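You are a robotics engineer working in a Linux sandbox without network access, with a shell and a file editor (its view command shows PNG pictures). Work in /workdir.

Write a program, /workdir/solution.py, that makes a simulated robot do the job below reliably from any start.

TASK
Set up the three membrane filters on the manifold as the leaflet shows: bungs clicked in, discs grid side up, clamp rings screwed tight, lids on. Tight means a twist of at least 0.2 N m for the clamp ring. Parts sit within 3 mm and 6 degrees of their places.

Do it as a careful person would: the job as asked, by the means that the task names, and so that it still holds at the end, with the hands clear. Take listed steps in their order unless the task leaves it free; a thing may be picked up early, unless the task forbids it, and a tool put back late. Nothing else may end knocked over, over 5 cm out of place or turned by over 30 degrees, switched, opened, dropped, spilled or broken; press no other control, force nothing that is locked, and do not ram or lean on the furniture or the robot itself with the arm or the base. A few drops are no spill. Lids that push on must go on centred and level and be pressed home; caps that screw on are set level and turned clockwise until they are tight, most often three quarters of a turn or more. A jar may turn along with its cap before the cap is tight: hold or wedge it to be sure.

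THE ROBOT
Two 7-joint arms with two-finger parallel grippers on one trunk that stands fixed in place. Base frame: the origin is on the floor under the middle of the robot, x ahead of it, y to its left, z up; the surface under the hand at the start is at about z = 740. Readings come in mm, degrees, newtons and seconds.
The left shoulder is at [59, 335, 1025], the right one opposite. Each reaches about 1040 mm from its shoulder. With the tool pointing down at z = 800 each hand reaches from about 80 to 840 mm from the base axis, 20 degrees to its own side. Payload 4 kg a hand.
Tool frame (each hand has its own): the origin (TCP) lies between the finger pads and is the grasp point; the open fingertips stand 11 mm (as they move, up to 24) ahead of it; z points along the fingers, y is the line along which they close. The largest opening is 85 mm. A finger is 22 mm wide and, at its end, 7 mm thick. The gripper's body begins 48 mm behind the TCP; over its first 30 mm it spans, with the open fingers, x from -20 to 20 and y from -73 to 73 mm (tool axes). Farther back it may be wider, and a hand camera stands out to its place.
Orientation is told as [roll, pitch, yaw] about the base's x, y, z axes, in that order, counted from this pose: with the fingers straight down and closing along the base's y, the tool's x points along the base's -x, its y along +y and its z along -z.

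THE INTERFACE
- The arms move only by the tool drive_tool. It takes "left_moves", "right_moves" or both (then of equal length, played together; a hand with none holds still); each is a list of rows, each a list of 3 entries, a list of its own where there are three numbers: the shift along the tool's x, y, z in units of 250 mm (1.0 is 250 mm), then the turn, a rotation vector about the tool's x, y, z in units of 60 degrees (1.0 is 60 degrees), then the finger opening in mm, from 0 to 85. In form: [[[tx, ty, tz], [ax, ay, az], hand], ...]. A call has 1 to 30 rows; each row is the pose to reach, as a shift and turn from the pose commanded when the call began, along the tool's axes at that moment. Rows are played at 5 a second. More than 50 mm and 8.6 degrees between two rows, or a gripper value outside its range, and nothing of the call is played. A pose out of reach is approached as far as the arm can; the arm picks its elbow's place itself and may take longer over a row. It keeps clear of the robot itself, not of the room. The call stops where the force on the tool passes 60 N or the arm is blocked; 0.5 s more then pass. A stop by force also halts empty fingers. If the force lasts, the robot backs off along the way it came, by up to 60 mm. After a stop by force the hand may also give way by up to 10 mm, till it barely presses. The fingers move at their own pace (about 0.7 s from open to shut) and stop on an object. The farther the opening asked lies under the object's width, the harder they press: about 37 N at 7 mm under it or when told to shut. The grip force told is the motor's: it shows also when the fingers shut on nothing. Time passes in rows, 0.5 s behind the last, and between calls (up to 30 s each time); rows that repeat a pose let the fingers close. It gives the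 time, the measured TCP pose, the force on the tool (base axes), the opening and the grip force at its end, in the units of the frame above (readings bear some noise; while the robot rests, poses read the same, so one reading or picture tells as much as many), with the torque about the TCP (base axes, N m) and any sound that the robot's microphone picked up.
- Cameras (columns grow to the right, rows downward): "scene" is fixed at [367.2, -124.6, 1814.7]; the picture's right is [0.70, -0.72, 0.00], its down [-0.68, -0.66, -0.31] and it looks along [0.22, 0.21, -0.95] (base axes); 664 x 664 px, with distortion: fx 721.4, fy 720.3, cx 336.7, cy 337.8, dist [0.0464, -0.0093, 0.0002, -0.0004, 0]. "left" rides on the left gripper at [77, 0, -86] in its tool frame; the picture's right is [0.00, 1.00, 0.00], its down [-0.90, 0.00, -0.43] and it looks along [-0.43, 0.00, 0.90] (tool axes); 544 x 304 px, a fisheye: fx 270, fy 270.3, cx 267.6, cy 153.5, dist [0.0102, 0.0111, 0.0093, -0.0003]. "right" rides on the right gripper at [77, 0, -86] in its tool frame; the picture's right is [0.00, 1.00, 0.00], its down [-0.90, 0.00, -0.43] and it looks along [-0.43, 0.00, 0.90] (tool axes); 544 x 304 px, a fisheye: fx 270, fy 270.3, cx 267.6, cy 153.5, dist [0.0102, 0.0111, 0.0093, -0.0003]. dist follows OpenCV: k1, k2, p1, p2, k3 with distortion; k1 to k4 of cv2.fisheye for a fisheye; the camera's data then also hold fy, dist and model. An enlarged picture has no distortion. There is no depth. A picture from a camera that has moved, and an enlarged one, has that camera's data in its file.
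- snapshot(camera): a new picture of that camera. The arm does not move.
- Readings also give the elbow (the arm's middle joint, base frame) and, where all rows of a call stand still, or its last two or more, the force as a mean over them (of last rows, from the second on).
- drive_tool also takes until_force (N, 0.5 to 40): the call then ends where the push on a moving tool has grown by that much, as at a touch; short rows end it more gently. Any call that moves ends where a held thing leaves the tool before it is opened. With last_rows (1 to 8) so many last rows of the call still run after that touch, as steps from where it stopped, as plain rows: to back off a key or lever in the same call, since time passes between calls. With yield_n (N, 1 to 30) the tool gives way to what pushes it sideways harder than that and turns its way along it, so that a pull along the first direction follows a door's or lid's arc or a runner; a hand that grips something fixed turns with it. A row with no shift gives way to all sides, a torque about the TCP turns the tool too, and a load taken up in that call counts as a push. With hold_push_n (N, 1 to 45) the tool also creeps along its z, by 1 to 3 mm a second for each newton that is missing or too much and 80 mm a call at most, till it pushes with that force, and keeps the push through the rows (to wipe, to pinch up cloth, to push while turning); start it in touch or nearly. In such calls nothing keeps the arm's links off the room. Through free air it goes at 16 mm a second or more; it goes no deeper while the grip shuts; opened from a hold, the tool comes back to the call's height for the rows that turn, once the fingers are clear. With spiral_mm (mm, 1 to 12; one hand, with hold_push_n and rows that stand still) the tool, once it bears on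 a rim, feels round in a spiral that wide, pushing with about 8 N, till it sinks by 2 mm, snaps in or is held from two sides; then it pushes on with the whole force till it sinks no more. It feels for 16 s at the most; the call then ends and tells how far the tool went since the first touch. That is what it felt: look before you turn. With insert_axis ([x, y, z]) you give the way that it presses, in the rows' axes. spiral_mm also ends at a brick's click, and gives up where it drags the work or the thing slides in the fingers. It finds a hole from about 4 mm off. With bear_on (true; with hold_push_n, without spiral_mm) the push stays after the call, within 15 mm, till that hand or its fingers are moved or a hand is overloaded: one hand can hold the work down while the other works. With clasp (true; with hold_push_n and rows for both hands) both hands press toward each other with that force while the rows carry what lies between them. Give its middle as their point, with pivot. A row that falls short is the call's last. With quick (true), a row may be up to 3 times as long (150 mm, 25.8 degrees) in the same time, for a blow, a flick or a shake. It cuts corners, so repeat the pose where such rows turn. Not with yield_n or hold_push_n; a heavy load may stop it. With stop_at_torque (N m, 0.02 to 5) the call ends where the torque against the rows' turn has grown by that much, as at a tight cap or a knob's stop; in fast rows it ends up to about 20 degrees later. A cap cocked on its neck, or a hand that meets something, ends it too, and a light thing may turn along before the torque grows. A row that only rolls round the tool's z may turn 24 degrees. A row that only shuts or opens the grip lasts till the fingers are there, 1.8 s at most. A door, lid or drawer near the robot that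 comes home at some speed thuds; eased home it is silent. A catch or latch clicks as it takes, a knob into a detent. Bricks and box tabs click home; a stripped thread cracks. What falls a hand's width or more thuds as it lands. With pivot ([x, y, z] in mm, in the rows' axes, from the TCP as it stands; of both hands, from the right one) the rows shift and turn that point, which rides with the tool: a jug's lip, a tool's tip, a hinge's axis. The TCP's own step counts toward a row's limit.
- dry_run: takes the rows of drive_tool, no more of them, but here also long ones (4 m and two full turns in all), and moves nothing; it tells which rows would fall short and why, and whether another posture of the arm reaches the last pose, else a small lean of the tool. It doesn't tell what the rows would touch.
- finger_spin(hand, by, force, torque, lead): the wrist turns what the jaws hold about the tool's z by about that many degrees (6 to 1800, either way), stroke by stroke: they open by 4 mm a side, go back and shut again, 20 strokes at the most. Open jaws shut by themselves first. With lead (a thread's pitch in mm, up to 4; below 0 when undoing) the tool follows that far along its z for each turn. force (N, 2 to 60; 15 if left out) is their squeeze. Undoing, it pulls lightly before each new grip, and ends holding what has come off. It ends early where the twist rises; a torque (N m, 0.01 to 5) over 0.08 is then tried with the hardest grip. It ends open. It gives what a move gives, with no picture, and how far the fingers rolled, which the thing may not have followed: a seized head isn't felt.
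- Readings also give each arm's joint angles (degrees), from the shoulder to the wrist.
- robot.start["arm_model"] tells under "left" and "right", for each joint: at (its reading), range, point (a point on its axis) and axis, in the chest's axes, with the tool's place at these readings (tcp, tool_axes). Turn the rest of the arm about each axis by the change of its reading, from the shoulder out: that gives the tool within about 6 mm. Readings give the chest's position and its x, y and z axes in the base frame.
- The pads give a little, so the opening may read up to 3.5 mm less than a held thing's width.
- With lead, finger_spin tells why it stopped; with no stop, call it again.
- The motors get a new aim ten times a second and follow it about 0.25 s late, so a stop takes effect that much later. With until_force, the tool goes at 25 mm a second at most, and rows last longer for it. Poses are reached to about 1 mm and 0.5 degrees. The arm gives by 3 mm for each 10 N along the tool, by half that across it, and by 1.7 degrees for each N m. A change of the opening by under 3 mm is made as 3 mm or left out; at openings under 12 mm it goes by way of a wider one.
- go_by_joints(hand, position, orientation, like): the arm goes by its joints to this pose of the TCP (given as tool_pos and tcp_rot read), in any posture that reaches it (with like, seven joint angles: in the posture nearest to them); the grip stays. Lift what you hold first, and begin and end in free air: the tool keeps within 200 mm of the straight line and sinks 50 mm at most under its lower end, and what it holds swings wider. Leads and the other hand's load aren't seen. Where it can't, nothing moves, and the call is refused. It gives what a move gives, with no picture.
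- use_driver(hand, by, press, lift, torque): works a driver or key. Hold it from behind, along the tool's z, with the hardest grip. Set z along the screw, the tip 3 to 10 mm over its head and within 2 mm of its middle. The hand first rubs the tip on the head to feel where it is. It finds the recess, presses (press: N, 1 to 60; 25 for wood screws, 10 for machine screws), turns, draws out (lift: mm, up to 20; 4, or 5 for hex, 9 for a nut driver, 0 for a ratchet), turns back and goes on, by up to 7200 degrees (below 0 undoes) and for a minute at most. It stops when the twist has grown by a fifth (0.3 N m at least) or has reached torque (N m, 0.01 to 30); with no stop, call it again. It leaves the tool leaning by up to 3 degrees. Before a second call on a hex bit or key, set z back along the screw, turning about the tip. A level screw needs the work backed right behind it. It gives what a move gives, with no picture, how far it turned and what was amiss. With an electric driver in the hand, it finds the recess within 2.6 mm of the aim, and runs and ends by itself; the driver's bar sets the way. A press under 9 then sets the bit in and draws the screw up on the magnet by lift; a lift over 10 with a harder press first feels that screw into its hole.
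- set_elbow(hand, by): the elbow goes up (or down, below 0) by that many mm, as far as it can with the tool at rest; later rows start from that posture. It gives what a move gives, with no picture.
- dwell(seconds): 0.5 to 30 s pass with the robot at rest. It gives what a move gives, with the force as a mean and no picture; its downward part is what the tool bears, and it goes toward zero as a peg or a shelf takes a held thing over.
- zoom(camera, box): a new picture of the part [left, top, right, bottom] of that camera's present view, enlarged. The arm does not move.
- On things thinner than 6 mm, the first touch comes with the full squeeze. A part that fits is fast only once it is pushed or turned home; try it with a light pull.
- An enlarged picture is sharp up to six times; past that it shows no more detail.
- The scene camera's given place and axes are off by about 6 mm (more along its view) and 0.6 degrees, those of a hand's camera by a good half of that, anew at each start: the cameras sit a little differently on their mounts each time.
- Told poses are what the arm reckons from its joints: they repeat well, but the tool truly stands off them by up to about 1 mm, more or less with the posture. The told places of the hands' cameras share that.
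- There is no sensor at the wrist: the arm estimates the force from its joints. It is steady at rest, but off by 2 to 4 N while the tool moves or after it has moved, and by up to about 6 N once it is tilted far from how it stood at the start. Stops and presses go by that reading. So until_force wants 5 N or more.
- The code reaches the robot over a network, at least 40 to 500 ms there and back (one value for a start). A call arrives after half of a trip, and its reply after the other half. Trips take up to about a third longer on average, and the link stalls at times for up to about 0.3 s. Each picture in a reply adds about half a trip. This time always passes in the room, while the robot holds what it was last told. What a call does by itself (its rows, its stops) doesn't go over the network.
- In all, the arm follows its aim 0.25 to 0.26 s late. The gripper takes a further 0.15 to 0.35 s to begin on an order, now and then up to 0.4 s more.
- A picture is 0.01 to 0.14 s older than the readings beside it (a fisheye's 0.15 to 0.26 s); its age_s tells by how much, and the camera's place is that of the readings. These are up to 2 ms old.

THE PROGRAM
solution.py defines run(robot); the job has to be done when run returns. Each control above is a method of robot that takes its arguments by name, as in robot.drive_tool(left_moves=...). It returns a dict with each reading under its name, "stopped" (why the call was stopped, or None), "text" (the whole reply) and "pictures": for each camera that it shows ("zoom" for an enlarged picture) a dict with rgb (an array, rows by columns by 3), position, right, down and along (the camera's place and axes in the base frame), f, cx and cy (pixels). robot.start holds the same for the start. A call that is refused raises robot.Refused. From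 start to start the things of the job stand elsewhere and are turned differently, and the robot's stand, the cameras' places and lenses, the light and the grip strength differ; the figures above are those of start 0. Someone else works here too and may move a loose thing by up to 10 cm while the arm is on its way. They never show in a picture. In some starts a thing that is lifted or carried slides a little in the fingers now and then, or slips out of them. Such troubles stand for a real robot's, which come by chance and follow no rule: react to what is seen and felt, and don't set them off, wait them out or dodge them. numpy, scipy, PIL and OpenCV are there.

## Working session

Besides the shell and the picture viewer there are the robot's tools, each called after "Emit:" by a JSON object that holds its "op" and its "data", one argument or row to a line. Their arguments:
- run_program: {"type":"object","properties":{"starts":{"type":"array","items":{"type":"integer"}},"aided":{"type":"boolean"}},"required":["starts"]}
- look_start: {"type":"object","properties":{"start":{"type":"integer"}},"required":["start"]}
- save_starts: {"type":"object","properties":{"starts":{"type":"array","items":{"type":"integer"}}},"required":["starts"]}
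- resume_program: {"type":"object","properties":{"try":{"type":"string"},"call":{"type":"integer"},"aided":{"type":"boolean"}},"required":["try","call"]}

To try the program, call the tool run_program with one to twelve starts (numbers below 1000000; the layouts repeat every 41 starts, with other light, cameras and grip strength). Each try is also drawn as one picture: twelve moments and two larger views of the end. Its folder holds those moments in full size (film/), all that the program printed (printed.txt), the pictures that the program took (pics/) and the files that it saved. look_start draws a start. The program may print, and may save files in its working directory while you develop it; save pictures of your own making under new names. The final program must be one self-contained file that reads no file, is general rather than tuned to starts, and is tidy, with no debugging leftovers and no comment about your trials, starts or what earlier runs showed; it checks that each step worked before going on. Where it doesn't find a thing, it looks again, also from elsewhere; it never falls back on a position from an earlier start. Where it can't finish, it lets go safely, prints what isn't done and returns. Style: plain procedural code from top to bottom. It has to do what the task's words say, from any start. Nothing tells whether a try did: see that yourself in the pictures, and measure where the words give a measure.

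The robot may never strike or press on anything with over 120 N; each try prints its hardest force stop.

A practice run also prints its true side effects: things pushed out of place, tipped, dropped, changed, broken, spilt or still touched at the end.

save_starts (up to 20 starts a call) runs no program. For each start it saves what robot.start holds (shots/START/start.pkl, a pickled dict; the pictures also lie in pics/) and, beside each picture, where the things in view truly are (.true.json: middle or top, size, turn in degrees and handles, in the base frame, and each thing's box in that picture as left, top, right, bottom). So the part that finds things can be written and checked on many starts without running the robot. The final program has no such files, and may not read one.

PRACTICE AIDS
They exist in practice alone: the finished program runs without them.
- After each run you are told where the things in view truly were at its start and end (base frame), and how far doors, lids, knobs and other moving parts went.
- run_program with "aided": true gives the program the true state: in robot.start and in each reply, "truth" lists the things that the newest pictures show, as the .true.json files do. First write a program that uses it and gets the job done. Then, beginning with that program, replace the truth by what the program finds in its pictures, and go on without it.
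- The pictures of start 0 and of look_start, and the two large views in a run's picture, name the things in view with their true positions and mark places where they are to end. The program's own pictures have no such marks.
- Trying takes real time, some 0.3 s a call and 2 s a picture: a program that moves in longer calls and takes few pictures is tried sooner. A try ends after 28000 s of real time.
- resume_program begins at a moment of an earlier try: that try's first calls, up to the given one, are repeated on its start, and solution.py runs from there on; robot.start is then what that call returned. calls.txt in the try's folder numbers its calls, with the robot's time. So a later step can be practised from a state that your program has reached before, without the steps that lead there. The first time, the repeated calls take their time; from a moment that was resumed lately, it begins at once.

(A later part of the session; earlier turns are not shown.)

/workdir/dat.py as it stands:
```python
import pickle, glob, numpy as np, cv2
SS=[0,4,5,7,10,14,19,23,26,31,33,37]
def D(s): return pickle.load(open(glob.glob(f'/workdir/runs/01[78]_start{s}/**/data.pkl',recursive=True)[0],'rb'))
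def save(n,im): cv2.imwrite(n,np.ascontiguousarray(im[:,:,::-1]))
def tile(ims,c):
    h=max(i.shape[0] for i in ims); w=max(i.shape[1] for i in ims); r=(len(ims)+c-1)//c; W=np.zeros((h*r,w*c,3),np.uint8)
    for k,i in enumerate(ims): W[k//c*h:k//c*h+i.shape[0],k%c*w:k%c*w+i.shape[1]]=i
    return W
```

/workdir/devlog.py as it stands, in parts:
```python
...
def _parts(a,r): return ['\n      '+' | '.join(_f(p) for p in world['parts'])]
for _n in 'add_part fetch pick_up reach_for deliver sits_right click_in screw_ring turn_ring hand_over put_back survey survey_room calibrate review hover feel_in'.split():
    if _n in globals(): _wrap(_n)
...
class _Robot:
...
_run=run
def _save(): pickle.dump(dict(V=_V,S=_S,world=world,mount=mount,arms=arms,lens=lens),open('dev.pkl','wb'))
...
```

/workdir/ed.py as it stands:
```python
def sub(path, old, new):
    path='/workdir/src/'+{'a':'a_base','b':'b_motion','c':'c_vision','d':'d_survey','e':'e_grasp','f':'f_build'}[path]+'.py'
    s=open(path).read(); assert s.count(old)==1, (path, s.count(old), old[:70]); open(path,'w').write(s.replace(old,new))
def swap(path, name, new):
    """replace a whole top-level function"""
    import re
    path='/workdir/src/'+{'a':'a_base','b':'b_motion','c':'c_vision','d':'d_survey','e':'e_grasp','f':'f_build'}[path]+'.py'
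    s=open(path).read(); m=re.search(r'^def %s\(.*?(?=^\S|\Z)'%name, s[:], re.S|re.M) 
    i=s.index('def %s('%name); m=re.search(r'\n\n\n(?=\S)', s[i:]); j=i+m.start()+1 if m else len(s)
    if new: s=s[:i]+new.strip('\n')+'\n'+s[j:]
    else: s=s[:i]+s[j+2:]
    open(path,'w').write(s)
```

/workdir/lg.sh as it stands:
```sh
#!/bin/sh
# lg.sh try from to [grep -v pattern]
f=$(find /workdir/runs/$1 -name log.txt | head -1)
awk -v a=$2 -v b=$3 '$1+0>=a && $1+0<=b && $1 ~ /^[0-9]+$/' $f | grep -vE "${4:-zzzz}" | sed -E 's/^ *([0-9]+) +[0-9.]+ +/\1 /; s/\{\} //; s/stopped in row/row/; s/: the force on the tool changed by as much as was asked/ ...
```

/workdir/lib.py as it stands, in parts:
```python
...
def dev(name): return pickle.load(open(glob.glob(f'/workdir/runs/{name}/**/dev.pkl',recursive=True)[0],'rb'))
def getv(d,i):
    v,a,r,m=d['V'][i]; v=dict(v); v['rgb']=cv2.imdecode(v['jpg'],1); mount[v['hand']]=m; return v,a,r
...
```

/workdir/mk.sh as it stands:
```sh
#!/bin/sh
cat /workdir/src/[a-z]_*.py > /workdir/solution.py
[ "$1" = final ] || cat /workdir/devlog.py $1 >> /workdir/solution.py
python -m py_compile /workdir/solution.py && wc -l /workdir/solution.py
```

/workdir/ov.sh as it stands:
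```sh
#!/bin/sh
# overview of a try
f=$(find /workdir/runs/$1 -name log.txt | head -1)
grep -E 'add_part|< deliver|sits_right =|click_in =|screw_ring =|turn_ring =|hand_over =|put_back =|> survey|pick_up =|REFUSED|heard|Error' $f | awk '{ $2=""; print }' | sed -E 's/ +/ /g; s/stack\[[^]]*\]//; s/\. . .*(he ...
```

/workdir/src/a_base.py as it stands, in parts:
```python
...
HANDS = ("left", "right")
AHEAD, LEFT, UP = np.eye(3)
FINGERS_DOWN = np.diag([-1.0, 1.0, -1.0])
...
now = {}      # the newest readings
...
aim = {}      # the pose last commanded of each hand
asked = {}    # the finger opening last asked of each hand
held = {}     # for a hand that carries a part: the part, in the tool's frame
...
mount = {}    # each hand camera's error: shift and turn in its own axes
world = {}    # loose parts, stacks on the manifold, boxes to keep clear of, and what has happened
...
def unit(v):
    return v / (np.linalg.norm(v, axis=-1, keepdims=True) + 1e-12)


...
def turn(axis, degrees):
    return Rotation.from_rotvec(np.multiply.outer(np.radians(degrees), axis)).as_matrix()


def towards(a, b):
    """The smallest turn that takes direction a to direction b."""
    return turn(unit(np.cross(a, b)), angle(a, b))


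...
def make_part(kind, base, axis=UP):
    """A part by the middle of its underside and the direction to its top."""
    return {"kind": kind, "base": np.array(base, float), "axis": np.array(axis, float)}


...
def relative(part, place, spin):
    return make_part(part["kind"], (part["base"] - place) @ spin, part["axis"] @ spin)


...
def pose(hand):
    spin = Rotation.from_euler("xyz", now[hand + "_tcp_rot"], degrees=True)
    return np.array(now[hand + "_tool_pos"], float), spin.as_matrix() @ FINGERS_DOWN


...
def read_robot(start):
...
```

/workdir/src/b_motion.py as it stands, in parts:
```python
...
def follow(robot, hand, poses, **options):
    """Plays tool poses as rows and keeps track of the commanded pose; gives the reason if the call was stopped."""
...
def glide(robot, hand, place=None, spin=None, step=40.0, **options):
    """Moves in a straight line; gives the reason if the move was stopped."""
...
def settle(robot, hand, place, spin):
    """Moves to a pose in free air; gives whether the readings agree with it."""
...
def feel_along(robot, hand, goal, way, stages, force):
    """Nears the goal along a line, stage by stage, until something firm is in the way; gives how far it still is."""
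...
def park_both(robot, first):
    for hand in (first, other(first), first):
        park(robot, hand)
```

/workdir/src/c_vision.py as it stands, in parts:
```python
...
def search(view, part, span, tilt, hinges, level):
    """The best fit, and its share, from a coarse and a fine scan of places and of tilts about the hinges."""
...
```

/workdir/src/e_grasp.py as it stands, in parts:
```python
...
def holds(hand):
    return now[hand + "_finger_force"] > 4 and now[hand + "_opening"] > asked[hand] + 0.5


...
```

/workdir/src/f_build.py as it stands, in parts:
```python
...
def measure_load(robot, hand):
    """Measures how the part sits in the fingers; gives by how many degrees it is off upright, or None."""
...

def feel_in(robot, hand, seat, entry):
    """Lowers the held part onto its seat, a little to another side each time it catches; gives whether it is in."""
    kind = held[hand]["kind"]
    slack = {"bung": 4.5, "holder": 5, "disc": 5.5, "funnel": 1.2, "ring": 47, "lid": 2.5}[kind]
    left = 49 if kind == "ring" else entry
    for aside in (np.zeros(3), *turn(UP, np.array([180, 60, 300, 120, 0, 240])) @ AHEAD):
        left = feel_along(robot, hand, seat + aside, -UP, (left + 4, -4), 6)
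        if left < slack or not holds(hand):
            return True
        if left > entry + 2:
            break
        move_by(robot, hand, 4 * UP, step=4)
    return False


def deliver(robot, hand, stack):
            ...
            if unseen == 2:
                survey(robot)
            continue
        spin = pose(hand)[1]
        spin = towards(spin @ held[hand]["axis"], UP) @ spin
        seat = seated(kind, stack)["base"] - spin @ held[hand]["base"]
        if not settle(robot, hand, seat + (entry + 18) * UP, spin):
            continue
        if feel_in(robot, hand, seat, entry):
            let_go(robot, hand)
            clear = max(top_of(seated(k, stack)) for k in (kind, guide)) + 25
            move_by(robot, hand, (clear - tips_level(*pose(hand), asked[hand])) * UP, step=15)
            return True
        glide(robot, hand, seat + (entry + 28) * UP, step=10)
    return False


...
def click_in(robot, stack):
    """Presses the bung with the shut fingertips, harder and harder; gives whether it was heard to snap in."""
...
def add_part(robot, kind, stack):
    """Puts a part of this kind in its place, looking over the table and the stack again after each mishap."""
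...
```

```bash
cd /workdir; cat > t12.py <<'E'
from lib import *
import re,sys,os
num=lambda s:np.array([float(x) for x in re.findall(r'-?\d+\.?\d*',s)])
for name in sorted(os.path.basename(p) for p in glob.glob('runs/%s_start*'%sys.argv[1])):
    L=open(glob.glob(f'runs/{name}/**/log.txt',recursive=True)[0]).read().split('\n'); d=dev(name)
    for n,l in enumerate(L):
        if '> feel_in' in l and 'socket' in L[n-2]:
            seat=num(re.search(r'\[.*?\]',l).group(0))
            k=next(i for i in range(n,n+60) if '< feel_along' in L[i]); left=float(L[k].split('=')[-1])
            br=re.findall(r'\[.*?\]',L[k-1]); P=num(br[0]); R=Rotation.from_euler('xyz',num(br[1]),degrees=True).as_matrix()@FINGERS_DOWN; F=num(br[2])
            F0=num(re.findall(r'\[.*?\]',L[n+1])[2])
            h=unit(R[:,0]*[1,1,0]); y=R[:,1]; f=lambda v:np.round([v@h,v@y],1)
            j=max(i for i in range(n) if '< measure_load' in L[i]); v,a,r=getv(d,int(L[j-2].split('#')[-1]))
            m=next(i for i in range(k,k+200) if '< locate' in L[i] and '= bung' in L[i]); _,a2,r2=getv(d,int(L[m].split('#')[-1]))
            print(name[9:].ljust(3),v['hand'][0],'lean%4.0f'%np.degrees(np.arcsin(R[2,0])),'left %5.1f'%left,'dP',f(P-seat),'dF',f(F-F0),'tilt after',f(np.degrees(r2['axis'])),'inhand d',f(r['base']-a[0]['base']) if r else '', '%.1f'%(r['base']-a[0]['base'])[2] if r else '', 'tilt',f(np.degrees(r['axis'])) if r else '')
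E
python t12.py 026
```

```text
0   l lean  13 left   1.6 dP [ 0.4 -0.3] dF [1.4 0.7] tilt after [0.1 0.1] inhand d [-0.7 -0.3] -0.6 tilt [0.6 0.1]
0   l lean  25 left   1.8 dP [ 0.4 -0.2] dF [-1.8  0. ] tilt after [0.2 0.1] inhand d [-0.3  0.1] -0.6 tilt [0.3 0.3]
0   l lean -29 left   1.2 dP [-0.7  0.2] dF [ 2.  -0.7] tilt after [0.1 0.5] inhand d [-1.2 -0.1] -1.1 tilt [-0.3  0.4]
10  l lean  -0 left   0.7 dP [-0.2  0.1] dF [-1. -0.] tilt after [-1.1  1.3] inhand d [-0.9 -0.4] -1.0 tilt [-0.5  2. ]
10  l lean  -0 left   1.7 dP [0.6 0.2] dF [-2.5 -1. ] tilt after [-0.   0.1] inhand d [-1.4  0.2] -0.8 tilt [-0.3  0.1]
10  l lean -14 left   2.1 dP [0.2 0.1] dF [-0.9 -0.4] tilt after [-0.1 -0. ] inhand d [-2.3 -0. ] -2.5 tilt [-0.1  0. ]
13  l lean  -0 left  10.3 dP [ 0.1 -0.6] dF [ 0.2 -0.5] tilt after [-12.6  19.6] inhand d [-1.1 -0.5] -0.8 tilt [-0.1  0.1]
13  l lean -24 left  14.7 dP [ 0.3 -0.1] dF [0.5 0.4] tilt after [ 30.2 -28.8] inhand d [-5.2 -0.1] -2.4 tilt [-0.1 -0.9]
13  l lean  23 left   7.3 dP [-0.4  0. ] dF [0.3 0.1] tilt after [0.  0.3] inhand d [ 0.4 -0.2] -0.2 tilt [1.9 0.3]
13  l lean  -0 left   2.7 dP [0.3 0.3] dF [0.1 0.7] tilt after [-1.3 -0. ] inhand d [-2.  -0.2] -2.9 tilt [-0.2 -0.4]
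13  l lean   0 left   1.3 dP [0.1 0.5] dF [-1.1 -1.2] tilt after [-1.2  0.3] inhand d [-1.4 -0.2] -2.7 tilt [-0.1  0.2]
14  l lean   1 left   2.0 dP [0.9 0.1] dF [-1.5 -1.1] tilt after [-1.2  0.3] inhand d [-1.7 -0.1] -1.1 tilt [0.6 0. ]
14  l lean   1 left  10.9 dP [0.5 0.1] dF [-2.1 -0.4] tilt after [-1.3  0.9] inhand d [-0.3 -0.4] -0.4 tilt [0.7 1.3]
14  l lean -14 left   2.6 dP [ 0.5 -0.1] dF [1.  0.6] tilt after [ 0.1 -0.7] inhand d [-2.9 -0.1] -0.6 tilt [-0.3 -1.2]
15  l lean   1 left   2.3 dP [ 0.6 -0.3] dF [-0.8  0.3] tilt after [-0.1  0. ] inhand d [-2.  -0.2] -1.6 tilt [ 0.7 -0.1]
15  l lean -13 left   1.6 dP [0.7 0.3] dF [ 1.  -0.5] tilt after [-0.  -0.1] inhand d [-2.4  0. ] -1.1 tilt [ 1.  -0.2]
15  l lean -14 left   1.3 dP [ 0.4 -0.1] dF [-0.2 -0.5] tilt after [0. 0.] inhand d [-2.1 -0.4] -1.3 tilt [-0.2 -0.1]
16  l lean   0 left   1.5 dP [0.6 0.2] dF [-1.8 -0.4] tilt after [-0.  -0.2] inhand d [-1.1 -0.4] -1.6 tilt [ 0.6 -0.4]
16  l lean   1 left   1.1 dP [ 0.2 -0.3] dF [ 1.2 -0.8] tilt after [ 0.  -0.2] inhand d [-0.9  0.4] -1.0 tilt [ 0.6 -0. ]
16  r lean   1 left   1.1 dP [0.4 0.2] dF [ 0.1 -0.6] tilt after [-0.1 -1.1] inhand d [-2.2  1.1] -3.0 tilt [ 0.8 -2. ]
17  l lean   1 left   1.6 dP [0.4 0.2] dF [0.1 0.4] tilt after [-1.3  1.5] inhand d [-1.9 -0.8] -1.3 tilt [0.7 2.3]
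17  l lean -14 left   1.4 dP [0.1 0. ] dF [ 0.1 -0.1] tilt after [-0.  -0.1] inhand d [-2.2  0.1] -2.3 tilt [-0.2  0.1]
17  l lean -14 left   1.7 dP [0.1 0.1] dF [-0.2  0. ] tilt after [-0.   0.1] inhand d [-2.1  0.2] -2.3 tilt [-0.1 -0.1]
26  l lean   1 left   1.9 dP [0.  0.1] dF [-0.7  0.2] tilt after [ 0.1 -0.3] inhand d [-0.8  0.4] -0.0 tilt [ 1.1 -0.4]
26  l lean -13 left  10.3 dP [-0.4 -0.2] dF [-1.5 -2.6] tilt after [-20.8   3. ] inhand d [-1.2  0.2] -1.1 tilt [ 1.  -0.2]
26  l lean -34 left  13.2 dP [-0.3  0.8] dF [-0.  -1.1] tilt after [  2.9 -21.5] inhand d [-3.3 -0.2] -1.2 tilt [-0.2  3.1]
26  l lean  -9 left   9.9 dP [-0.9  0.1] dF [-0.9  1. ] tilt after [-2.5 15.7] inhand d [0.6 1.4] 0.7 tilt [-0.1 -0.3]
26  l lean -25 left   2.2 dP [0.2 0.2] dF [ 0.8 -0.1] tilt after [0.1 0.9] inhand d [-2.2 -0.8] -1.4 tilt [-0.1  1.1]
26  l lean -14 left  10.7 dP [-0.2 -0.2] dF [-2.3  1.7] tilt after [-3.8  0.6] inhand d [-0.5  0.4] 0.1 tilt [ 0.3 -0.9]
26  l lean -20 left   2.1 dP [0.8 0.1] dF [ 2.1 -0.8] tilt after [0.1 0.6] inhand d [2.  0.1] 1.5 tilt [-0.1  0.5]
5   l lean  -0 left   0.8 dP [-0.4 -0.2] dF [0.4 0.5] tilt after [-1.3  0.2] inhand d [-0.6 -0.1] -1.7 tilt [-0.3  0.2]
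5   l lean   0 left   1.9 dP [0.1 0.2] dF [0.3 0.8] tilt after [-1.3  0.3] inhand d [-0.9 -0.2] -1.3 tilt [-0.2  0.2]
5   r lean  -0 left   2.0 dP [ 0.6 -0.1] dF [-1.1 -0.5] tilt after [-1.2  0.8] inhand d [-1.2 -0.4] -0.8 tilt [-0.5  1.4]
6   l lean   1 left   2.2 dP [0.8 0.1] dF [-1.4  1.1] tilt after [-0.1 -0.3] inhand d [-1.4 -0.2] 0.0 tilt [ 0.4 -0.4]
6   l lean -14 left   1.7 dP [0.7 0.1] dF [ 1.5 -0.5] tilt after [ 0.  -0.2] inhand d [-0.9 -0.3] -1.4 tilt [ 0.4 -0.4]
6   l lean -14 left   1.4 dP [0.3 0. ] dF [-0.3 -0.1] tilt after [0.  0.1] inhand d [-1.1 -0.4] -1.5 tilt [0.3 0.3]
7   l lean   0 left   1.3 dP [0.5 0.1] dF [-1.6  0. ] tilt after [-1.1 -0. ] inhand d [-1.3  0.3] -1.5 tilt [ 0.4 -0.7]
7   l lean   1 left   1.2 dP [0.2 0. ] dF [ 1.7 -0.9] tilt after [-0.5 -0. ] inhand d [-1.2  0.5] -0.7 tilt [ 0.9 -0.8]
7   l lean -13 left  10.2 dP [-0.6 -0.4] dF [-2.1 -0.2] tilt after [-14.9   0.4] inhand d [-1.3 -0.1] -0.5 tilt [ 0.9 -0.4]
7   l lean -28 left  10.9 dP [0.8 0.1] dF [ 1.5 -1.1] tilt after [ 10.1 -10.2] inhand d [ 2.1 -0.2] 1.1 tilt [ 0.3 -0.5]
7   l lean -14 left   1.2 dP [ 0.3 -0.1] dF [0.7 1.9] tilt after [ 0.1 -0.1] inhand d [2.4 0.2] 2.1 tilt [0.1 0.1]
9   l lean   0 left   1.6 dP [ 0.5 -0.1] dF [ 0.1 -0.1] tilt after [-1.2  0.3] inhand d [-2.   0.4] -2.3 tilt [-0.1 -0.2]
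9   l lean   1 left   1.6 dP [0.  0.1] dF [-0.9  0.4] tilt after [-1.2  0.2] inhand d [-1.8  0.1] -6.7 tilt [0.9 0. ]
9   r lean  -0 left   1.3 dP [ 0.2 -0.3] dF [0.4 0.1] tilt after [-1.5  0.1] inhand d [-0.9  0.7] -2.6 tilt [-0.5 -0. ]
```

```bash
cd /workdir; sed -n '150,156p' runs/026_start26/calls.txt | cut -c1-200; python - <<'E'
from lib import *
for s in (26,13,7): print(s, list(np.round(dev(f'026_start{s}')['mount']['left'],3)))
E
cat > exp.py <<'E'


def wriggle(robot, hand, seat, first, last):
    spin = aim[hand][1]
    heights = np.arange(first, last, -0.6)
    twists = 12 * np.sin(np.linspace(0, 4 * np.pi, len(heights)))
    base = spin @ held[hand]["base"]
    stopped = follow(robot, hand, [(seat + base + h * UP - turn(UP, a) @ base, turn(UP, a) @ spin) for h, a in zip(heights, twists)], until_force=8)
    return stopped

def run(robot):
    st=dict(robot.start); st['pictures']={h:robot.snapshot(camera=h)['pictures'][h] for h in HANDS}
    read_robot(st); out=open('exp.txt','w')
    def p(*a): print(*a,file=out,flush=True)
    mount['left']=np.array(MOUNT); asked['left']=30
    place,spin=pose('left'); sock=np.array([*SOCK,794.])
    held['left']=relative(make_part('bung',sock),np.array(SEAT_),spin)
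    h=unit(spin[:,0]*[1,1,0]); y=spin[:,1]
    for dx,dy,mode in TRIES:
        tilt=measure_load(robot,'left'); 
        spin=pose('left')[1]; spin=towards(spin@held['left']['axis'],UP)@spin
        seat=sock-spin@held['left']['base']+dx*h+dy*y
        settle(robot,'left',seat+30*UP,spin); glide(robot,'left',seat+17.5*UP,step=5)
        s=wriggle(robot,'left',seat,17,7) if mode else None
        z=pose('left')[0][2]-seat[2]
        glide(robot,'left',None,spin)
        left=feel_along(robot,'left',seat,-UP,(-4,),6)
        p(dx,dy,mode,'tilt before %.1f'%tilt,'stop',bool(s),'z %.1f left %.1f'%(z,left),'dP',np.round([(pose('left')[0]-seat)@h,(pose('left')[0]-seat)@y],1),now['left_wrist_force'],np.round(held['left']['base'],1))
        glide(robot,'left',seat+42*UP,step=10)
    p('tilt',measure_load(robot,'left'))
E
```

```text
150 267.0 s drive_tool
151 267.2 s zoom
152 268.1 s zoom
153 269.3 s drive_tool
154 270.5 s drive_tool
155 272.0 s drive_tool
156 273.1 s drive_tool
26 [np.float64(-0.527), np.float64(1.413), np.float64(5.761), np.float64(0.049), np.float64(0.126), np.float64(0.073)]
13 [np.float64(1.358), np.float64(-2.333), np.float64(-1.154), np.float64(-0.157), np.float64(-0.195), np.float64(-0.084)]
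7 [np.float64(-3.873), np.float64(0.002), np.float64(9.148), np.float64(0.2), np.float64(0.072), np.float64(0.191)]
```

```bash
cd /workdir; cat >> exp.py <<'E'
MOUNT=[-0.527,1.413,5.761,0.049,0.126,0.073]; SOCK=(459.1,3.9); SEAT_=(458.8,4.2,836.5)
TRIES=[(0,0,1),(-1,0,1),(-2,0,1),(-1,1,1),(-1,-1,1),(-1,0,0),(0.5,0,1),(-2.5,0,1),(-1,1.5,1),(-1,-1.5,1),(1,0,1),(-1.5,0,0),(-0.5,0,0),(0,0,0)]
E
./mk.sh exp.py
```

```text
1631 /workdir/solution.py
```

Emit:
{"op": "resume_program", "data": {
  "try": "026_start26",
  "call": 150
}}

```text
start 26: the program ran to its end; ended at 435 s after 129 calls; force stops 0; side effects: mf bung0 is still touched; picture: runs/027_start26/film.png
truly, at the start (base frame, mm): filter manifold middle [483.0, 70.0, 774.0], turned 89.0 degrees; filter holder middle [242.0, 403.0, 769.0], turned 68.0 degrees; membrane disc middle [265.0, 285.0, 758.0], turned -84.0 degrees; filter funnel middle [266.0, -213.0, 772.0], turned 152.0 degrees; funnel lid middle [295.0, 199.0, 754.0], turned -129.0 degrees; filter holder middle [543.0, 382.0, 769.0], turned 20.0 degrees; membrane disc middle [337.0, 293.0, 758.0], turned -84.0 degrees; filter funnel middle [574.0, -150.0, 772.0], turned -34.0 degrees; funnel lid middle [339.0, 119.0, 754.0], turned -170.0 degrees; filter holder middle [576.0, 54.0, 769.0], turned -85.0 degrees; membrane disc middle [408.0, 300.0, 758.0], turned -84.0 degrees; filter funnel middle [527.0, -235.0, 772.0], turned -137.0 degrees; funnel lid middle [362.0, 43.0, 754.0], turned -54.0 degrees; rubber bung middle [416.0, 446.0, 753.0], turned 37.0 degrees; clamp ring middle [272.0, -118.0, 750.0], turned -89.0 degrees; rubber bung middle [480.0, 286.0, 753.0], turned 179.0 degrees
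truly, at the end (base frame, mm): filter manifold middle [460.0, 3.0, 774.0], turned 89.0 degrees; filter holder middle [242.0, 403.0, 769.0], turned 68.0 degrees; membrane disc middle [265.0, 285.0, 758.0], turned -84.0 degrees; filter funnel middle [266.0, -213.0, 772.0], turned 152.0 degrees; funnel lid middle [295.0, 199.0, 754.0], turned -129.0 degrees; filter holder middle [543.0, 382.0, 769.0], turned 20.0 degrees; membrane disc middle [337.0, 293.0, 758.0], turned -84.0 degrees; filter funnel middle [574.0, -150.0, 772.0], turned -34.0 degrees; funnel lid middle [339.0, 119.0, 754.0], turned -170.0 degrees; filter holder middle [576.0, 54.0, 769.0], turned -85.0 degrees; membrane disc middle [408.0, 300.0, 758.0], turned -84.0 degrees; filter funnel middle [527.0, -235.0, 772.0], turned -137.0 degrees; funnel lid middle [362.0, 43.0, 754.0], turned -54.0 degrees; rubber bung middle [459.0, 4.0, 847.0], turned 52.0 degrees; clamp ring middle [272.0, -118.0, 750.0], turned -89.0 degrees; rubber bung middle [461.0, 98.0, 807.0], turned 149.0 degrees
```

```bash
cd /workdir; cat $(find runs/027_start26 -name exp.txt)
```

```text
0 0 1 tilt before 1.0 stop False z 7.2 left 1.9 dP [ 0.2 -0.1] [-0.7, 0.4, 2.8] [10.2  0.3 40.6]
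-1 0 1 tilt before 1.5 stop False z 7.4 left 2.0 dP [1.2 0.1] [1.0, -2.9, 1.8] [11.4  0.4 40.2]
-2 0 1 tilt before 3.8 stop True z 13.7 left 13.5 dP [ 1.9 -0.3] [1.6, -3.4, 1.5] [12.6  0.1 39.2]
-1 1 1 tilt before 4.9 stop True z 12.0 left 11.7 dP [ 1.6 -1. ] [-2.4, 0.7, 1.5] [11.1  0.  39.9]
-1 -1 1 tilt before 2.1 stop False z 7.8 left 1.9 dP [0.9 0.7] [0.9, -1.8, 0.4] [11.9 -0.  40.3]
-1 0 0 tilt before 1.3 stop False z 16.8 left 13.2 dP [0.8 0.2] [1.5, 0.3, 1.1] [12.8  0.  39.4]
0.5 0 1 tilt before 1.0 stop True z 11.6 left 2.5 dP [ 1.2 -0. ] [-0.4, -0.1, 2.9] [13.2  0.2 39.1]
-2.5 0 1 tilt before 1.2 stop False z 9.1 left 2.6 dP [3.3 0.1] [1.4, -2.5, 3.5] [13.4  0.3 38.9]
-1 1.5 1 tilt before 1.9 stop False z 7.8 left 3.0 dP [ 2.3 -1.2] [3.3, -1.0, 0.6] [14.2  0.1 38. ]
-1 -1.5 1 tilt before 1.9 stop False z 7.5 left 3.2 dP [2.2 0.9] [0.7, -2.2, 2.0] [14.8  0.  37.6]
1 0 1 tilt before 1.0 stop False z 7.6 left 3.2 dP [0.7 0.1] [0.2, 0.7, 2.9] [14.8  0.  37.8]
-1.5 0 0 tilt before 0.7 stop False z 16.6 left 13.3 dP [1.7 0.2] [-0.1, 0.8, 2.3] [15.   0.1 37.8]
-0.5 0 0 tilt before 0.1 stop False z 17.3 left 3.1 dP [1.9 0. ] [0.4, 1.4, 2.8] [15.1 -0.2 37.6]
0 0 0 tilt before 0.5 stop False z 16.8 left 2.8 dP [1.3 0.3] [0.5, -0.8, 1.9] [15.4 -0.1 37.5]
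tilt 0.3026530703877785
```

```bash
cd /workdir; cp -r src src_026; python - <<'E'
from ed import *
sub('f','''def feel_in(robot, hand, seat, entry):''','''def wriggle_in(robot, hand, seat, entry):
    """Twists the held bung to and fro past the socket's rim, so that the rubber slides; gives whether it is in."""
    spin = aim[hand][1]
    base = spin @ held[hand]["base"]
    twists = turn(UP, 12 * np.sin(np.linspace(0, 4 * np.pi, 17)))
    places = seat + base - twists @ base + np.outer(np.linspace(entry + 3, entry - 7, 17), UP)
    if feel_along(robot, hand, places[0], -UP, (0,), 6) > 2:
        return False
    if follow(robot, hand, list(zip(places, twists @ spin)), until_force=8):
        aim[hand] = aim[hand][0], pose(hand)[1]
        glide(robot, hand, spin=spin)
    return feel_along(robot, hand, seat, -UP, (-4,), 6) < 4.5 or not holds(hand)


def feel_in(robot, hand, seat, entry):''')
sub('f','''slack = {"bung": 4.5, "holder": 5,''','''slack = {"holder": 5,''')
sub('f','''        if feel_in(robot, hand, seat, entry):''','''        if (wriggle_in if kind == "bung" else feel_in)(robot, hand, seat, entry):''')
E
sed -i 's/hover feel_in/hover feel_in wriggle_in/' devlog.py
cat > exp.py <<'E'


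def build(robot):
    for stack in world["stacks"]:
        add_part(robot, "bung", stack)
        print(stack["has"], click_in(robot, stack), end=' ')
    park_both(robot, "left")
    raise TimeoutError
def run(robot):
    try: _run(_Robot(robot))
    except TimeoutError: pass
    _save(); print('t',now['t'],'calls',_calls[0])
E
./mk.sh exp.py
```

```text
1625 /workdir/solution.py
```

Emit:
{"op": "run_program", "data": {
  "starts": [7,13,26,14,19,21,23,24],
  "aided": true
}}

```text
start 7: the program ran to its end; ended at 359 s after 216 calls; force stops 0; side effects: none; picture: runs/028_start7/film.png
truly, at the start (base frame, mm): filter manifold middle [633.0, 116.0, 774.0], turned -86.0 degrees; filter holder middle [658.0, 376.0, 769.0], turned -47.0 degrees; membrane disc middle [355.0, 264.0, 758.0], turned -80.0 degrees; filter funnel middle [507.0, -198.0, 772.0], turned 90.0 degrees; funnel lid middle [396.0, 101.0, 754.0], turned 10.0 degrees; filter holder middle [396.0, 372.0, 774.0], turned -179.0 degrees; membrane disc middle [426.0, 277.0, 758.0], turned -80.0 degrees; filter funnel middle [640.0, -123.0, 772.0], turned -169.0 degrees; funnel lid middle [518.0, 172.0, 754.0], turned 37.0 degrees; filter holder middle [487.0, 457.0, 769.0], turned -40.0 degrees; membrane disc middle [497.0, 290.0, 758.0], turned -80.0 degrees; filter funnel middle [682.0, -222.0, 772.0], turned 70.0 degrees; funnel lid middle [461.0, 27.0, 754.0], turned -88.0 degrees; rubber bung middle [374.0, 179.0, 753.0], turned 48.0 degrees; clamp ring middle [387.0, -155.0, 750.0], turned -87.0 degrees; rubber bung middle [528.0, 28.0, 753.0], turned -159.0 degrees
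truly, at the end (base frame, mm): filter manifold middle [633.0, 116.0, 774.0], turned -86.0 degrees; filter holder middle [658.0, 376.0, 769.0], turned -47.0 degrees; membrane disc middle [355.0, 264.0, 758.0], turned -80.0 degrees; filter funnel middle [507.0, -198.0, 772.0], turned 90.0 degrees; funnel lid middle [396.0, 101.0, 754.0], turned 10.0 degrees; filter holder middle [396.0, 372.0, 774.0], turned -179.0 degrees; membrane disc middle [426.0, 277.0, 758.0], turned -80.0 degrees; filter funnel middle [640.0, -123.0, 772.0], turned -169.0 degrees; funnel lid middle [518.0, 172.0, 754.0], turned 37.0 degrees; filter holder middle [487.0, 457.0, 769.0], turned -40.0 degrees; membrane disc middle [497.0, 290.0, 758.0], turned -80.0 degrees; filter funnel middle [682.0, -222.0, 772.0], turned 70.0 degrees; funnel lid middle [461.0, 27.0, 754.0], turned -88.0 degrees; rubber bung middle [633.0, 116.0, 807.0], turned 64.0 degrees; clamp ring middle [387.0, -155.0, 750.0], turned -87.0 degrees; rubber bung middle [626.0, 211.0, 807.0], turned -144.0 degrees
['socket', 'bung'] True ['socket', 'bung'] True ['socket', 'bung'] True t 358.7 calls 216

start 13: the program ran to its end; ended at 391 s after 218 calls; force stops 0; side effects: none; picture: runs/028_start13/film.png
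truly, at the start (base frame, mm): filter manifold middle [635.0, 119.0, 774.0], turned -90.0 degrees; filter holder middle [396.0, 445.0, 769.0], turned -110.0 degrees; membrane disc middle [348.0, 288.0, 758.0], turned -83.0 degrees; filter funnel middle [373.0, -236.0, 772.0], turned 167.0 degrees; funnel lid middle [349.0, 70.0, 754.0], turned 122.0 degrees; filter holder middle [683.0, 364.0, 769.0], turned 75.0 degrees; membrane disc middle [419.0, 296.0, 758.0], turned -83.0 degrees; filter funnel middle [397.0, -150.0, 772.0], turned 58.0 degrees; funnel lid middle [477.0, 126.0, 754.0], turned -152.0 degrees; filter holder middle [565.0, 445.0, 769.0], turned -155.0 degrees; membrane disc middle [491.0, 305.0, 758.0], turned -83.0 degrees; filter funnel middle [634.0, -216.0, 772.0], turned -5.0 degrees; funnel lid middle [493.0, 18.0, 754.0], turned -98.0 degrees; rubber bung middle [549.0, 122.0, 753.0], turned -110.0 degrees; clamp ring middle [384.0, -44.0, 750.0], turned 111.0 degrees; rubber bung middle [398.0, 166.0, 753.0], turned 94.0 degrees
truly, at the end (base frame, mm): filter manifold middle [635.0, 119.0, 774.0], turned -90.0 degrees; filter holder middle [396.0, 445.0, 769.0], turned -110.0 degrees; membrane disc middle [348.0, 288.0, 758.0], turned -83.0 degrees; filter funnel middle [373.0, -236.0, 772.0], turned 167.0 degrees; funnel lid middle [349.0, 70.0, 754.0], turned 122.0 degrees; filter holder middle [683.0, 364.0, 769.0], turned 75.0 degrees; membrane disc middle [419.0, 296.0, 758.0], turned -83.0 degrees; filter funnel middle [397.0, -150.0, 772.0], turned 58.0 degrees; funnel lid middle [477.0, 126.0, 754.0], turned -152.0 degrees; filter holder middle [565.0, 445.0, 769.0], turned -155.0 degrees; membrane disc middle [491.0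, 305.0, 758.0], turned -83.0 degrees; filter funnel middle [634.0, -216.0, 772.0], turned -5.0 degrees; funnel lid middle [493.0, 18.0, 754.0], turned -98.0 degrees; rubber bung middle [635.0, 119.0, 807.0], turned -96.0 degrees; clamp ring middle [384.0, -44.0, 750.0], turned 111.0 degrees; rubber bung middle [635.0, 24.0, 807.0], turned 93.0 degrees
['socket', 'bung'] True ['socket', 'bung'] True ['socket', 'bung'] True t 390.5 calls 218

start 26: the program ran to its end; ended at 355 s after 215 calls; force stops 0; side effects: none; picture: runs/028_start26/film.png
truly, at the start (base frame, mm): filter manifold middle [483.0, 70.0, 774.0], turned 89.0 degrees; filter holder middle [242.0, 403.0, 769.0], turned 68.0 degrees; membrane disc middle [265.0, 285.0, 758.0], turned -84.0 degrees; filter funnel middle [266.0, -213.0, 772.0], turned 152.0 degrees; funnel lid middle [295.0, 199.0, 754.0], turned -129.0 degrees; filter holder middle [543.0, 382.0, 769.0], turned 20.0 degrees; membrane disc middle [337.0, 293.0, 758.0], turned -84.0 degrees; filter funnel middle [574.0, -150.0, 772.0], turned -34.0 degrees; funnel lid middle [339.0, 119.0, 754.0], turned -170.0 degrees; filter holder middle [576.0, 54.0, 769.0], turned -85.0 degrees; membrane disc middle [408.0, 300.0, 758.0], turned -84.0 degrees; filter funnel middle [527.0, -235.0, 772.0], turned -137.0 degrees; funnel lid middle [362.0, 43.0, 754.0], turned -54.0 degrees; rubber bung middle [416.0, 446.0, 753.0], turned 37.0 degrees; clamp ring middle [272.0, -118.0, 750.0], turned -89.0 degrees; rubber bung middle [480.0, 286.0, 753.0], turned 179.0 degrees
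truly, at the end (base frame, mm): filter manifold middle [483.0, 70.0, 774.0], turned 89.0 degrees; filter holder middle [242.0, 403.0, 769.0], turned 68.0 degrees; membrane disc middle [265.0, 285.0, 758.0], turned -84.0 degrees; filter funnel middle [266.0, -213.0, 772.0], turned 152.0 degrees; funnel lid middle [295.0, 199.0, 754.0], turned -129.0 degrees; filter holder middle [543.0, 382.0, 769.0], turned 20.0 degrees; membrane disc middle [337.0, 293.0, 758.0], turned -84.0 degrees; filter funnel middle [574.0, -150.0, 772.0], turned -34.0 degrees; funnel lid middle [339.0, 119.0, 754.0], turned -170.0 degrees; filter holder middle [576.0, 54.0, 769.0], turned -85.0 degrees; membrane disc middle [408.0, 300.0, 758.0], turned -84.0 degrees; filter funnel middle [527.0, -235.0, 772.0], turned -137.0 degrees; funnel lid middle [362.0, 43.0, 754.0], turned -54.0 degrees; rubber bung middle [483.0, 70.0, 807.0], turned 53.0 degrees; clamp ring middle [272.0, -118.0, 750.0], turned -89.0 degrees; rubber bung middle [485.0, 165.0, 807.0], turned -151.0 degrees
['socket', 'bung'] True ['socket', 'bung'] True ['socket', 'bung'] True t 355.2 calls 215

start 14: the program ran to its end; ended at 368 s after 214 calls; force stops 0; side effects: none; picture: runs/028_start14/film.png
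truly, at the start (base frame, mm): filter manifold middle [644.0, 127.0, 774.0], turned -82.0 degrees; filter holder middle [653.0, 372.0, 769.0], turned -176.0 degrees; membrane disc middle [380.0, 302.0, 758.0], turned -94.0 degrees; filter funnel middle [669.0, -106.0, 772.0], turned 6.0 degrees; funnel lid middle [345.0, 215.0, 754.0], turned -176.0 degrees; filter holder middle [419.0, 167.0, 769.0], turned -178.0 degrees; membrane disc middle [452.0, 297.0, 758.0], turned -94.0 degrees; filter funnel middle [456.0, -217.0, 772.0], turned 115.0 degrees; funnel lid middle [459.0, 76.0, 754.0], turned 144.0 degrees; filter holder middle [489.0, 457.0, 769.0], turned -73.0 degrees; membrane disc middle [524.0, 291.0, 758.0], turned -94.0 degrees; filter funnel middle [587.0, -216.0, 772.0], turned 85.0 degrees; funnel lid middle [509.0, -21.0, 754.0], turned -136.0 degrees; rubber bung middle [491.0, 232.0, 753.0], turned -8.0 degrees; clamp ring middle [378.0, -76.0, 750.0], turned 174.0 degrees; rubber bung middle [532.0, 131.0, 753.0], turned 65.0 degrees
truly, at the end (base frame, mm): filter manifold middle [644.0, 127.0, 774.0], turned -82.0 degrees; filter holder middle [653.0, 372.0, 769.0], turned -176.0 degrees; membrane disc middle [380.0, 302.0, 758.0], turned -94.0 degrees; filter funnel middle [669.0, -106.0, 772.0], turned 6.0 degrees; funnel lid middle [345.0, 215.0, 754.0], turned -176.0 degrees; filter holder middle [419.0, 167.0, 769.0], turned -178.0 degrees; membrane disc middle [452.0, 297.0, 758.0], turned -94.0 degrees; filter funnel middle [456.0, -217.0, 772.0], turned 115.0 degrees; funnel lid middle [459.0, 76.0, 754.0], turned 144.0 degrees; filter holder middle [489.0, 457.0, 769.0], turned -73.0 degrees; membrane disc middle [524.0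, 291.0, 758.0], turned -94.0 degrees; filter funnel middle [587.0, -216.0, 772.0], turned 85.0 degrees; funnel lid middle [509.0, -21.0, 754.0], turned -136.0 degrees; rubber bung middle [644.0, 127.0, 807.0], turned -9.0 degrees; clamp ring middle [378.0, -76.0, 750.0], turned 174.0 degrees; rubber bung middle [631.0, 221.0, 807.0], turned 78.0 degrees
['socket', 'bung'] True ['socket', 'bung'] True ['socket', 'bung'] True t 367.7 calls 214

start 19: the program ran to its end; ended at 374 s after 218 calls; force stops 0; side effects: none; picture: runs/028_start19/film.png
truly, at the start (base frame, mm): filter manifold middle [659.0, 85.0, 774.0], turned -91.0 degrees; filter holder middle [380.0, 454.0, 769.0], turned 158.0 degrees; membrane disc middle [374.0, 261.0, 758.0], turned -84.0 degrees; filter funnel middle [379.0, -192.0, 772.0], turned -113.0 degrees; funnel lid middle [377.0, 13.0, 754.0], turned 176.0 degrees; filter holder middle [550.0, 467.0, 769.0], turned -147.0 degrees; membrane disc middle [446.0, 269.0, 758.0], turned -84.0 degrees; filter funnel middle [643.0, -185.0, 772.0], turned -42.0 degrees; funnel lid middle [547.0, 48.0, 754.0], turned -33.0 degrees; filter holder middle [710.0, 358.0, 769.0], turned 179.0 degrees; membrane disc middle [518.0, 277.0, 758.0], turned -84.0 degrees; filter funnel middle [561.0, -150.0, 772.0], turned -94.0 degrees; funnel lid middle [559.0, -54.0, 754.0], turned -86.0 degrees; rubber bung middle [366.0, 126.0, 753.0], turned -129.0 degrees; clamp ring middle [477.0, -174.0, 750.0], turned 129.0 degrees; rubber bung middle [553.0, 179.0, 753.0], turned 87.0 degrees
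truly, at the end (base frame, mm): filter manifold middle [659.0, 85.0, 774.0], turned -91.0 degrees; filter holder middle [380.0, 454.0, 769.0], turned 158.0 degrees; membrane disc middle [374.0, 261.0, 758.0], turned -84.0 degrees; filter funnel middle [379.0, -192.0, 772.0], turned -113.0 degrees; funnel lid middle [377.0, 13.0, 754.0], turned 176.0 degrees; filter holder middle [550.0, 467.0, 769.0], turned -147.0 degrees; membrane disc middle [446.0, 269.0, 758.0], turned -84.0 degrees; filter funnel middle [643.0, -185.0, 772.0], turned -42.0 degrees; funnel lid middle [547.0, 48.0, 754.0], turned -33.0 degrees; filter holder middle [710.0, 358.0, 769.0], turned 179.0 degrees; membrane disc middle [518.0, 277.0, 758.0], turned -84.0 degrees; filter funnel middle [561.0, -150.0, 772.0], turned -94.0 degrees; funnel lid middle [559.0, -54.0, 754.0], turned -86.0 degrees; rubber bung middle [657.0, -10.0, 807.0], turned -158.0 degrees; clamp ring middle [477.0, -174.0, 750.0], turned 129.0 degrees; rubber bung middle [661.0, 180.0, 807.0], turned 87.0 degrees
['socket', 'bung'] True ['socket', 'bung'] True ['socket', 'bung'] True t 374.4 calls 218

start 21: the program ran to its end; ended at 413 s after 262 calls; force stops 0; side effects: none; picture: runs/028_start21/film.png
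truly, at the start (base frame, mm): filter manifold middle [650.0, 92.0, 774.0], turned -86.0 degrees; filter holder middle [357.0, 419.0, 769.0], turned -124.0 degrees; membrane disc middle [349.0, 306.0, 758.0], turned -101.0 degrees; filter funnel middle [601.0, -158.0, 772.0], turned -98.0 degrees; funnel lid middle [501.0, 51.0, 754.0], turned 95.0 degrees; filter holder middle [738.0, 423.0, 769.0], turned 124.0 degrees; membrane disc middle [419.0, 293.0, 758.0], turned -101.0 degrees; filter funnel middle [484.0, -164.0, 772.0], turned 13.0 degrees; funnel lid middle [424.0, 183.0, 754.0], turned -28.0 degrees; filter holder middle [520.0, 443.0, 769.0], turned 6.0 degrees; membrane disc middle [490.0, 279.0, 758.0], turned -101.0 degrees; filter funnel middle [399.0, -185.0, 772.0], turned -154.0 degrees; funnel lid middle [540.0, -47.0, 754.0], turned -66.0 degrees; rubber bung middle [429.0, 98.0, 753.0], turned 59.0 degrees; clamp ring middle [363.0, -83.0, 750.0], turned 47.0 degrees; rubber bung middle [507.0, 183.0, 753.0], turned 55.0 degrees
truly, at the end (base frame, mm): filter manifold middle [650.0, 92.0, 774.0], turned -86.0 degrees; filter holder middle [357.0, 419.0, 769.0], turned -124.0 degrees; membrane disc middle [349.0, 306.0, 758.0], turned -101.0 degrees; filter funnel middle [601.0, -158.0, 772.0], turned -98.0 degrees; funnel lid middle [501.0, 51.0, 754.0], turned 95.0 degrees; filter holder middle [738.0, 423.0, 769.0], turned 124.0 degrees; membrane disc middle [419.0, 293.0, 758.0], turned -101.0 degrees; filter funnel middle [484.0, -164.0, 772.0], turned 13.0 degrees; funnel lid middle [424.0, 183.0, 754.0], turned -28.0 degrees; filter holder middle [520.0, 443.0, 769.0], turned 6.0 degrees; membrane disc middle [490.0, 279.0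, 758.0], turned -101.0 degrees; filter funnel middle [399.0, -185.0, 772.0], turned -154.0 degrees; funnel lid middle [540.0, -47.0, 754.0], turned -66.0 degrees; rubber bung middle [657.0, -3.0, 807.0], turned 60.0 degrees; clamp ring middle [363.0, -83.0, 750.0], turned 47.0 degrees; rubber bung middle [650.0, 92.0, 807.0], turned 54.0 degrees
['socket', 'bung'] True ['socket', 'bung'] True ['socket', 'bung'] True t 413.2 calls 262

start 23: the program ran to its end; ended at 406 s after 255 calls; force stops 0; side effects: none; picture: runs/028_start23/film.png
truly, at the start (base frame, mm): filter manifold middle [758.0, 120.0, 774.0], turned -90.0 degrees; filter holder middle [556.0, 459.0, 769.0], turned 36.0 degrees; membrane disc middle [513.0, 307.0, 758.0], turned -100.0 degrees; filter funnel middle [492.0, -157.0, 772.0], turned -96.0 degrees; funnel lid middle [451.0, 451.0, 754.0], turned 108.0 degrees; filter holder middle [490.0, 150.0, 769.0], turned -38.0 degrees; membrane disc middle [584.0, 294.0, 758.0], turned -100.0 degrees; filter funnel middle [477.0, -235.0, 772.0], turned -83.0 degrees; funnel lid middle [609.0, 145.0, 754.0], turned 100.0 degrees; filter holder middle [772.0, 402.0, 769.0], turned -137.0 degrees; membrane disc middle [655.0, 281.0, 758.0], turned -100.0 degrees; filter funnel middle [738.0, -265.0, 772.0], turned -23.0 degrees; funnel lid middle [563.0, 21.0, 754.0], turned 22.0 degrees; rubber bung middle [647.0, -37.0, 753.0], turned 106.0 degrees; clamp ring middle [517.0, -63.0, 750.0], turned -113.0 degrees; rubber bung middle [673.0, 82.0, 753.0], turned 94.0 degrees
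truly, at the end (base frame, mm): filter manifold middle [758.0, 120.0, 774.0], turned -90.0 degrees; filter holder middle [556.0, 459.0, 769.0], turned 36.0 degrees; membrane disc middle [513.0, 307.0, 758.0], turned -100.0 degrees; filter funnel middle [492.0, -157.0, 772.0], turned -96.0 degrees; funnel lid middle [451.0, 451.0, 754.0], turned 108.0 degrees; filter holder middle [490.0, 150.0, 769.0], turned -38.0 degrees; membrane disc middle [584.0, 294.0, 758.0], turned -100.0 degrees; filter funnel middle [477.0, -235.0, 772.0], turned -83.0 degrees; funnel lid middle [609.0, 145.0, 754.0], turned 100.0 degrees; filter holder middle [772.0, 402.0, 769.0], turned -137.0 degrees; membrane disc middle [655.0, 281.0, 758.0], turned -100.0 degrees; filter funnel middle [738.0, -265.0, 772.0], turned -23.0 degrees; funnel lid middle [563.0, 21.0, 754.0], turned 22.0 degrees; rubber bung middle [758.0, 120.0, 807.0], turned 122.0 degrees; clamp ring middle [517.0, -63.0, 750.0], turned -113.0 degrees; rubber bung middle [759.0, 215.0, 807.0], turned 94.0 degrees
['socket', 'bung'] True ['socket', 'bung'] True ['socket', 'bung'] True t 405.9 calls 255

start 24: the program ran to its end; ended at 428 s after 227 calls; force stops 0; side effects: none; picture: runs/028_start24/film.png
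truly, at the start (base frame, mm): filter manifold middle [593.0, 204.0, 774.0], turned -94.0 degrees; filter holder middle [320.0, 470.0, 774.0], turned -91.0 degrees; membrane disc middle [303.0, 368.0, 758.0], turned -84.0 degrees; filter funnel middle [406.0, 42.0, 772.0], turned -45.0 degrees; funnel lid middle [359.0, 303.0, 754.0], turned 85.0 degrees; filter holder middle [627.0, 474.0, 769.0], turned -142.0 degrees; membrane disc middle [375.0, 375.0, 758.0], turned -84.0 degrees; filter funnel middle [454.0, -131.0, 772.0], turned 140.0 degrees; funnel lid middle [487.0, 229.0, 754.0], turned -136.0 degrees; filter holder middle [446.0, 547.0, 769.0], turned -63.0 degrees; membrane disc middle [447.0, 382.0, 758.0], turned -84.0 degrees; filter funnel middle [598.0, -170.0, 772.0], turned 10.0 degrees; funnel lid middle [476.0, 146.0, 754.0], turned -106.0 degrees; rubber bung middle [288.0, 263.0, 753.0], turned 71.0 degrees; clamp ring middle [322.0, 14.0, 750.0], turned 75.0 degrees; rubber bung middle [493.0, 305.0, 753.0], turned -157.0 degrees
truly, at the end (base frame, mm): filter manifold middle [593.0, 204.0, 774.0], turned -94.0 degrees; filter holder middle [320.0, 470.0, 774.0], turned -91.0 degrees; membrane disc middle [303.0, 368.0, 758.0], turned -84.0 degrees; filter funnel middle [406.0, 42.0, 772.0], turned -45.0 degrees; funnel lid middle [359.0, 303.0, 754.0], turned 85.0 degrees; filter holder middle [627.0, 474.0, 769.0], turned -142.0 degrees; membrane disc middle [375.0, 375.0, 758.0], turned -84.0 degrees; filter funnel middle [454.0, -131.0, 772.0], turned 140.0 degrees; funnel lid middle [487.0, 229.0, 754.0], turned -136.0 degrees; filter holder middle [446.0, 547.0, 769.0], turned -63.0 degrees; membrane disc middle [447.0,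 382.0, 758.0], turned -84.0 degrees; filter funnel middle [598.0, -170.0, 772.0], turned 10.0 degrees; funnel lid middle [476.0, 146.0, 754.0], turned -106.0 degrees; rubber bung middle [593.0, 204.0, 807.0], turned 72.0 degrees; clamp ring middle [322.0, 14.0, 750.0], turned 75.0 degrees; rubber bung middle [600.0, 298.0, 807.0], turned -157.0 degrees
['socket', 'bung'] True ['socket', 'bung'] True ['socket', 'bung'] True t 428.1 calls 227
```

```bash
cd /workdir; for f in runs/028_start*; do echo -n "${f#*start}: "; grep -E '< wriggle_in|> wriggle_in|TOUCH|< feel_along' $(find $f -name log.txt) | awk '/> wriggle/{on=1;t=0} on&&/TOUCH/{t++} on&&/feel_along/{l=$NF} /< wriggle/{on=0; printf "%s(%s,touch %d) ",$NF,l,t}'; echo; done; ./ov.sh 028_start21; ./ov.sh 028_start23; W=130 ./lg.sh 026_start26 1 96 'locate|travel' | awk '/F \[/{match($0,/F \[[^]]*\]/); s=substr($0,RSTART+3,RLENGTH-4); split(s,a,","); m=sqrt(a[1]^2+a[2]^2+a[3]^2); if(m>mx)mx=m; split($5,b,","); z=b[3]+0; if(!mz||z<mz)mz=z; next} {print} END{print "max force",mx,"lowest tcp",mz}' | cut -c1-150
```

```text
13: True(1.21,touch 2) True(1.06,touch 2) True(0.10,touch 2) 
14: True(0.76,touch 2) True(2.35,touch 2) True(1.88,touch 2) 
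19: True(0.93,touch 2) True(0.49,touch 1) True(2.22,touch 2) 
21: True(2.16,touch 2) True(1.20,touch 2) True(0.98,touch 2) 
23: True(1.47,touch 2) True(2.94,touch 2) True(0.78,touch 2) 
24: True(0.81,touch 2) True(0.79,touch 2) True(0.76,touch 2) 
26: True(1.82,touch 2) True(2.00,touch 2) True(1.94,touch 2) 
7: True(1.29,touch 2) True(1.42,touch 2) True(1.89,touch 2) 
2 survey_room;77 survey_room
96 add_part bung ;109 pick_up=(left,0);121 deliver=True;124 sits_right=True;124 add_part=None;135 heard: snap;136 click_in=True
136 add_part bung ;145 pick_up=None;145 survey;174 sits_right=False;189 pick_up=(left,0);201 deliver=True;204 sits_right=True;204 add_part=None;215 heard: snap;216 click_in=True
216 add_part bung ;230 pick_up=(left,0);242 deliver=True;245 sits_right=True;245 add_part=None;258 heard: snap;259 click_in=True;
2 survey_room;77 survey_room
95 add_part bung ;107 pick_up=(left,0);119 deliver=True;122 sits_right=True;122 add_part=None;133 heard: snap;134 click_in=True
134 add_part bung ;147 pick_up=(left,0);159 deliver=True;162 sits_right=True;162 add_part=None;174 heard: snap;175 click_in=True
175 add_part bung ;183 pick_up=None;183 survey;210 sits_right=False;226 pick_up=(left,0);239 deliver=True;242 sits_right=True;242 add_part=None;252 heard: snap;253 click_in=True;
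2 > survey_room 
21 < find_manifold list9 = True
21 < find_parts list9 = None 
21 < find_room list9 = None [500.0 711.0 1000.0] [1034.0 0.0 1000.0] [792.7 94.0 825.5] [691.0 -681.0 740.0] [783.9 -711.0 830.2]
21 < survey_room = True
21 > calibrate right
49 < solve_mount right ring@[370.0 -56.0 740.0]^[0.0 0.0] (({},[2.8 -44.0 374.4]),({},[2.1 -19.5 149.3]),({},[47.7 -17.7 154.3]),(
49 < calibrate = True
49 > calibrate left
77 < solve_mount left ring@[370.0 -56.0 740.0]^[0.0 0.0] (({},[1.6 -39.5 374.4]),({},[1.6 -17.4 149.1]),({},[46.9 -14.8 154.8]),({
77 < calibrate = True
77 > survey_room 
96 < find_manifold list9 = True
96 < find_parts list9 = None 
96 < find_room list9 = None [500.0 706.5 1000.0] [1032.0 0.0 1000.0] [790.7 94.0 825.5] [691.0 -678.0 740.0] [781.9 -708.0 830.2]
96 < survey_room = True
96 > add_part bung stack[461.7 99.0 0.0]
96 > fetch bung stack[461.7 99.0 0.0]
96 > pick_up bung@[481.0 286.0 740.0]^[0.0 0.0] stack[461.7 99.0 0.0]
96 > reach_for bung@[481.0 286.0 740.0]^[0.0 0.0] stack[461.7 99.0 0.0]
96 < plan_grasp bung@[481.0 286.0 740.0]^[0.0 0.0] stack[461.7 99.0 0.0] (left,right) = (left,0,0,[5.8 29.5 0.0 107.1 -0.0 43.4 -5
max force 3.80263 lowest tcp 800.1
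```

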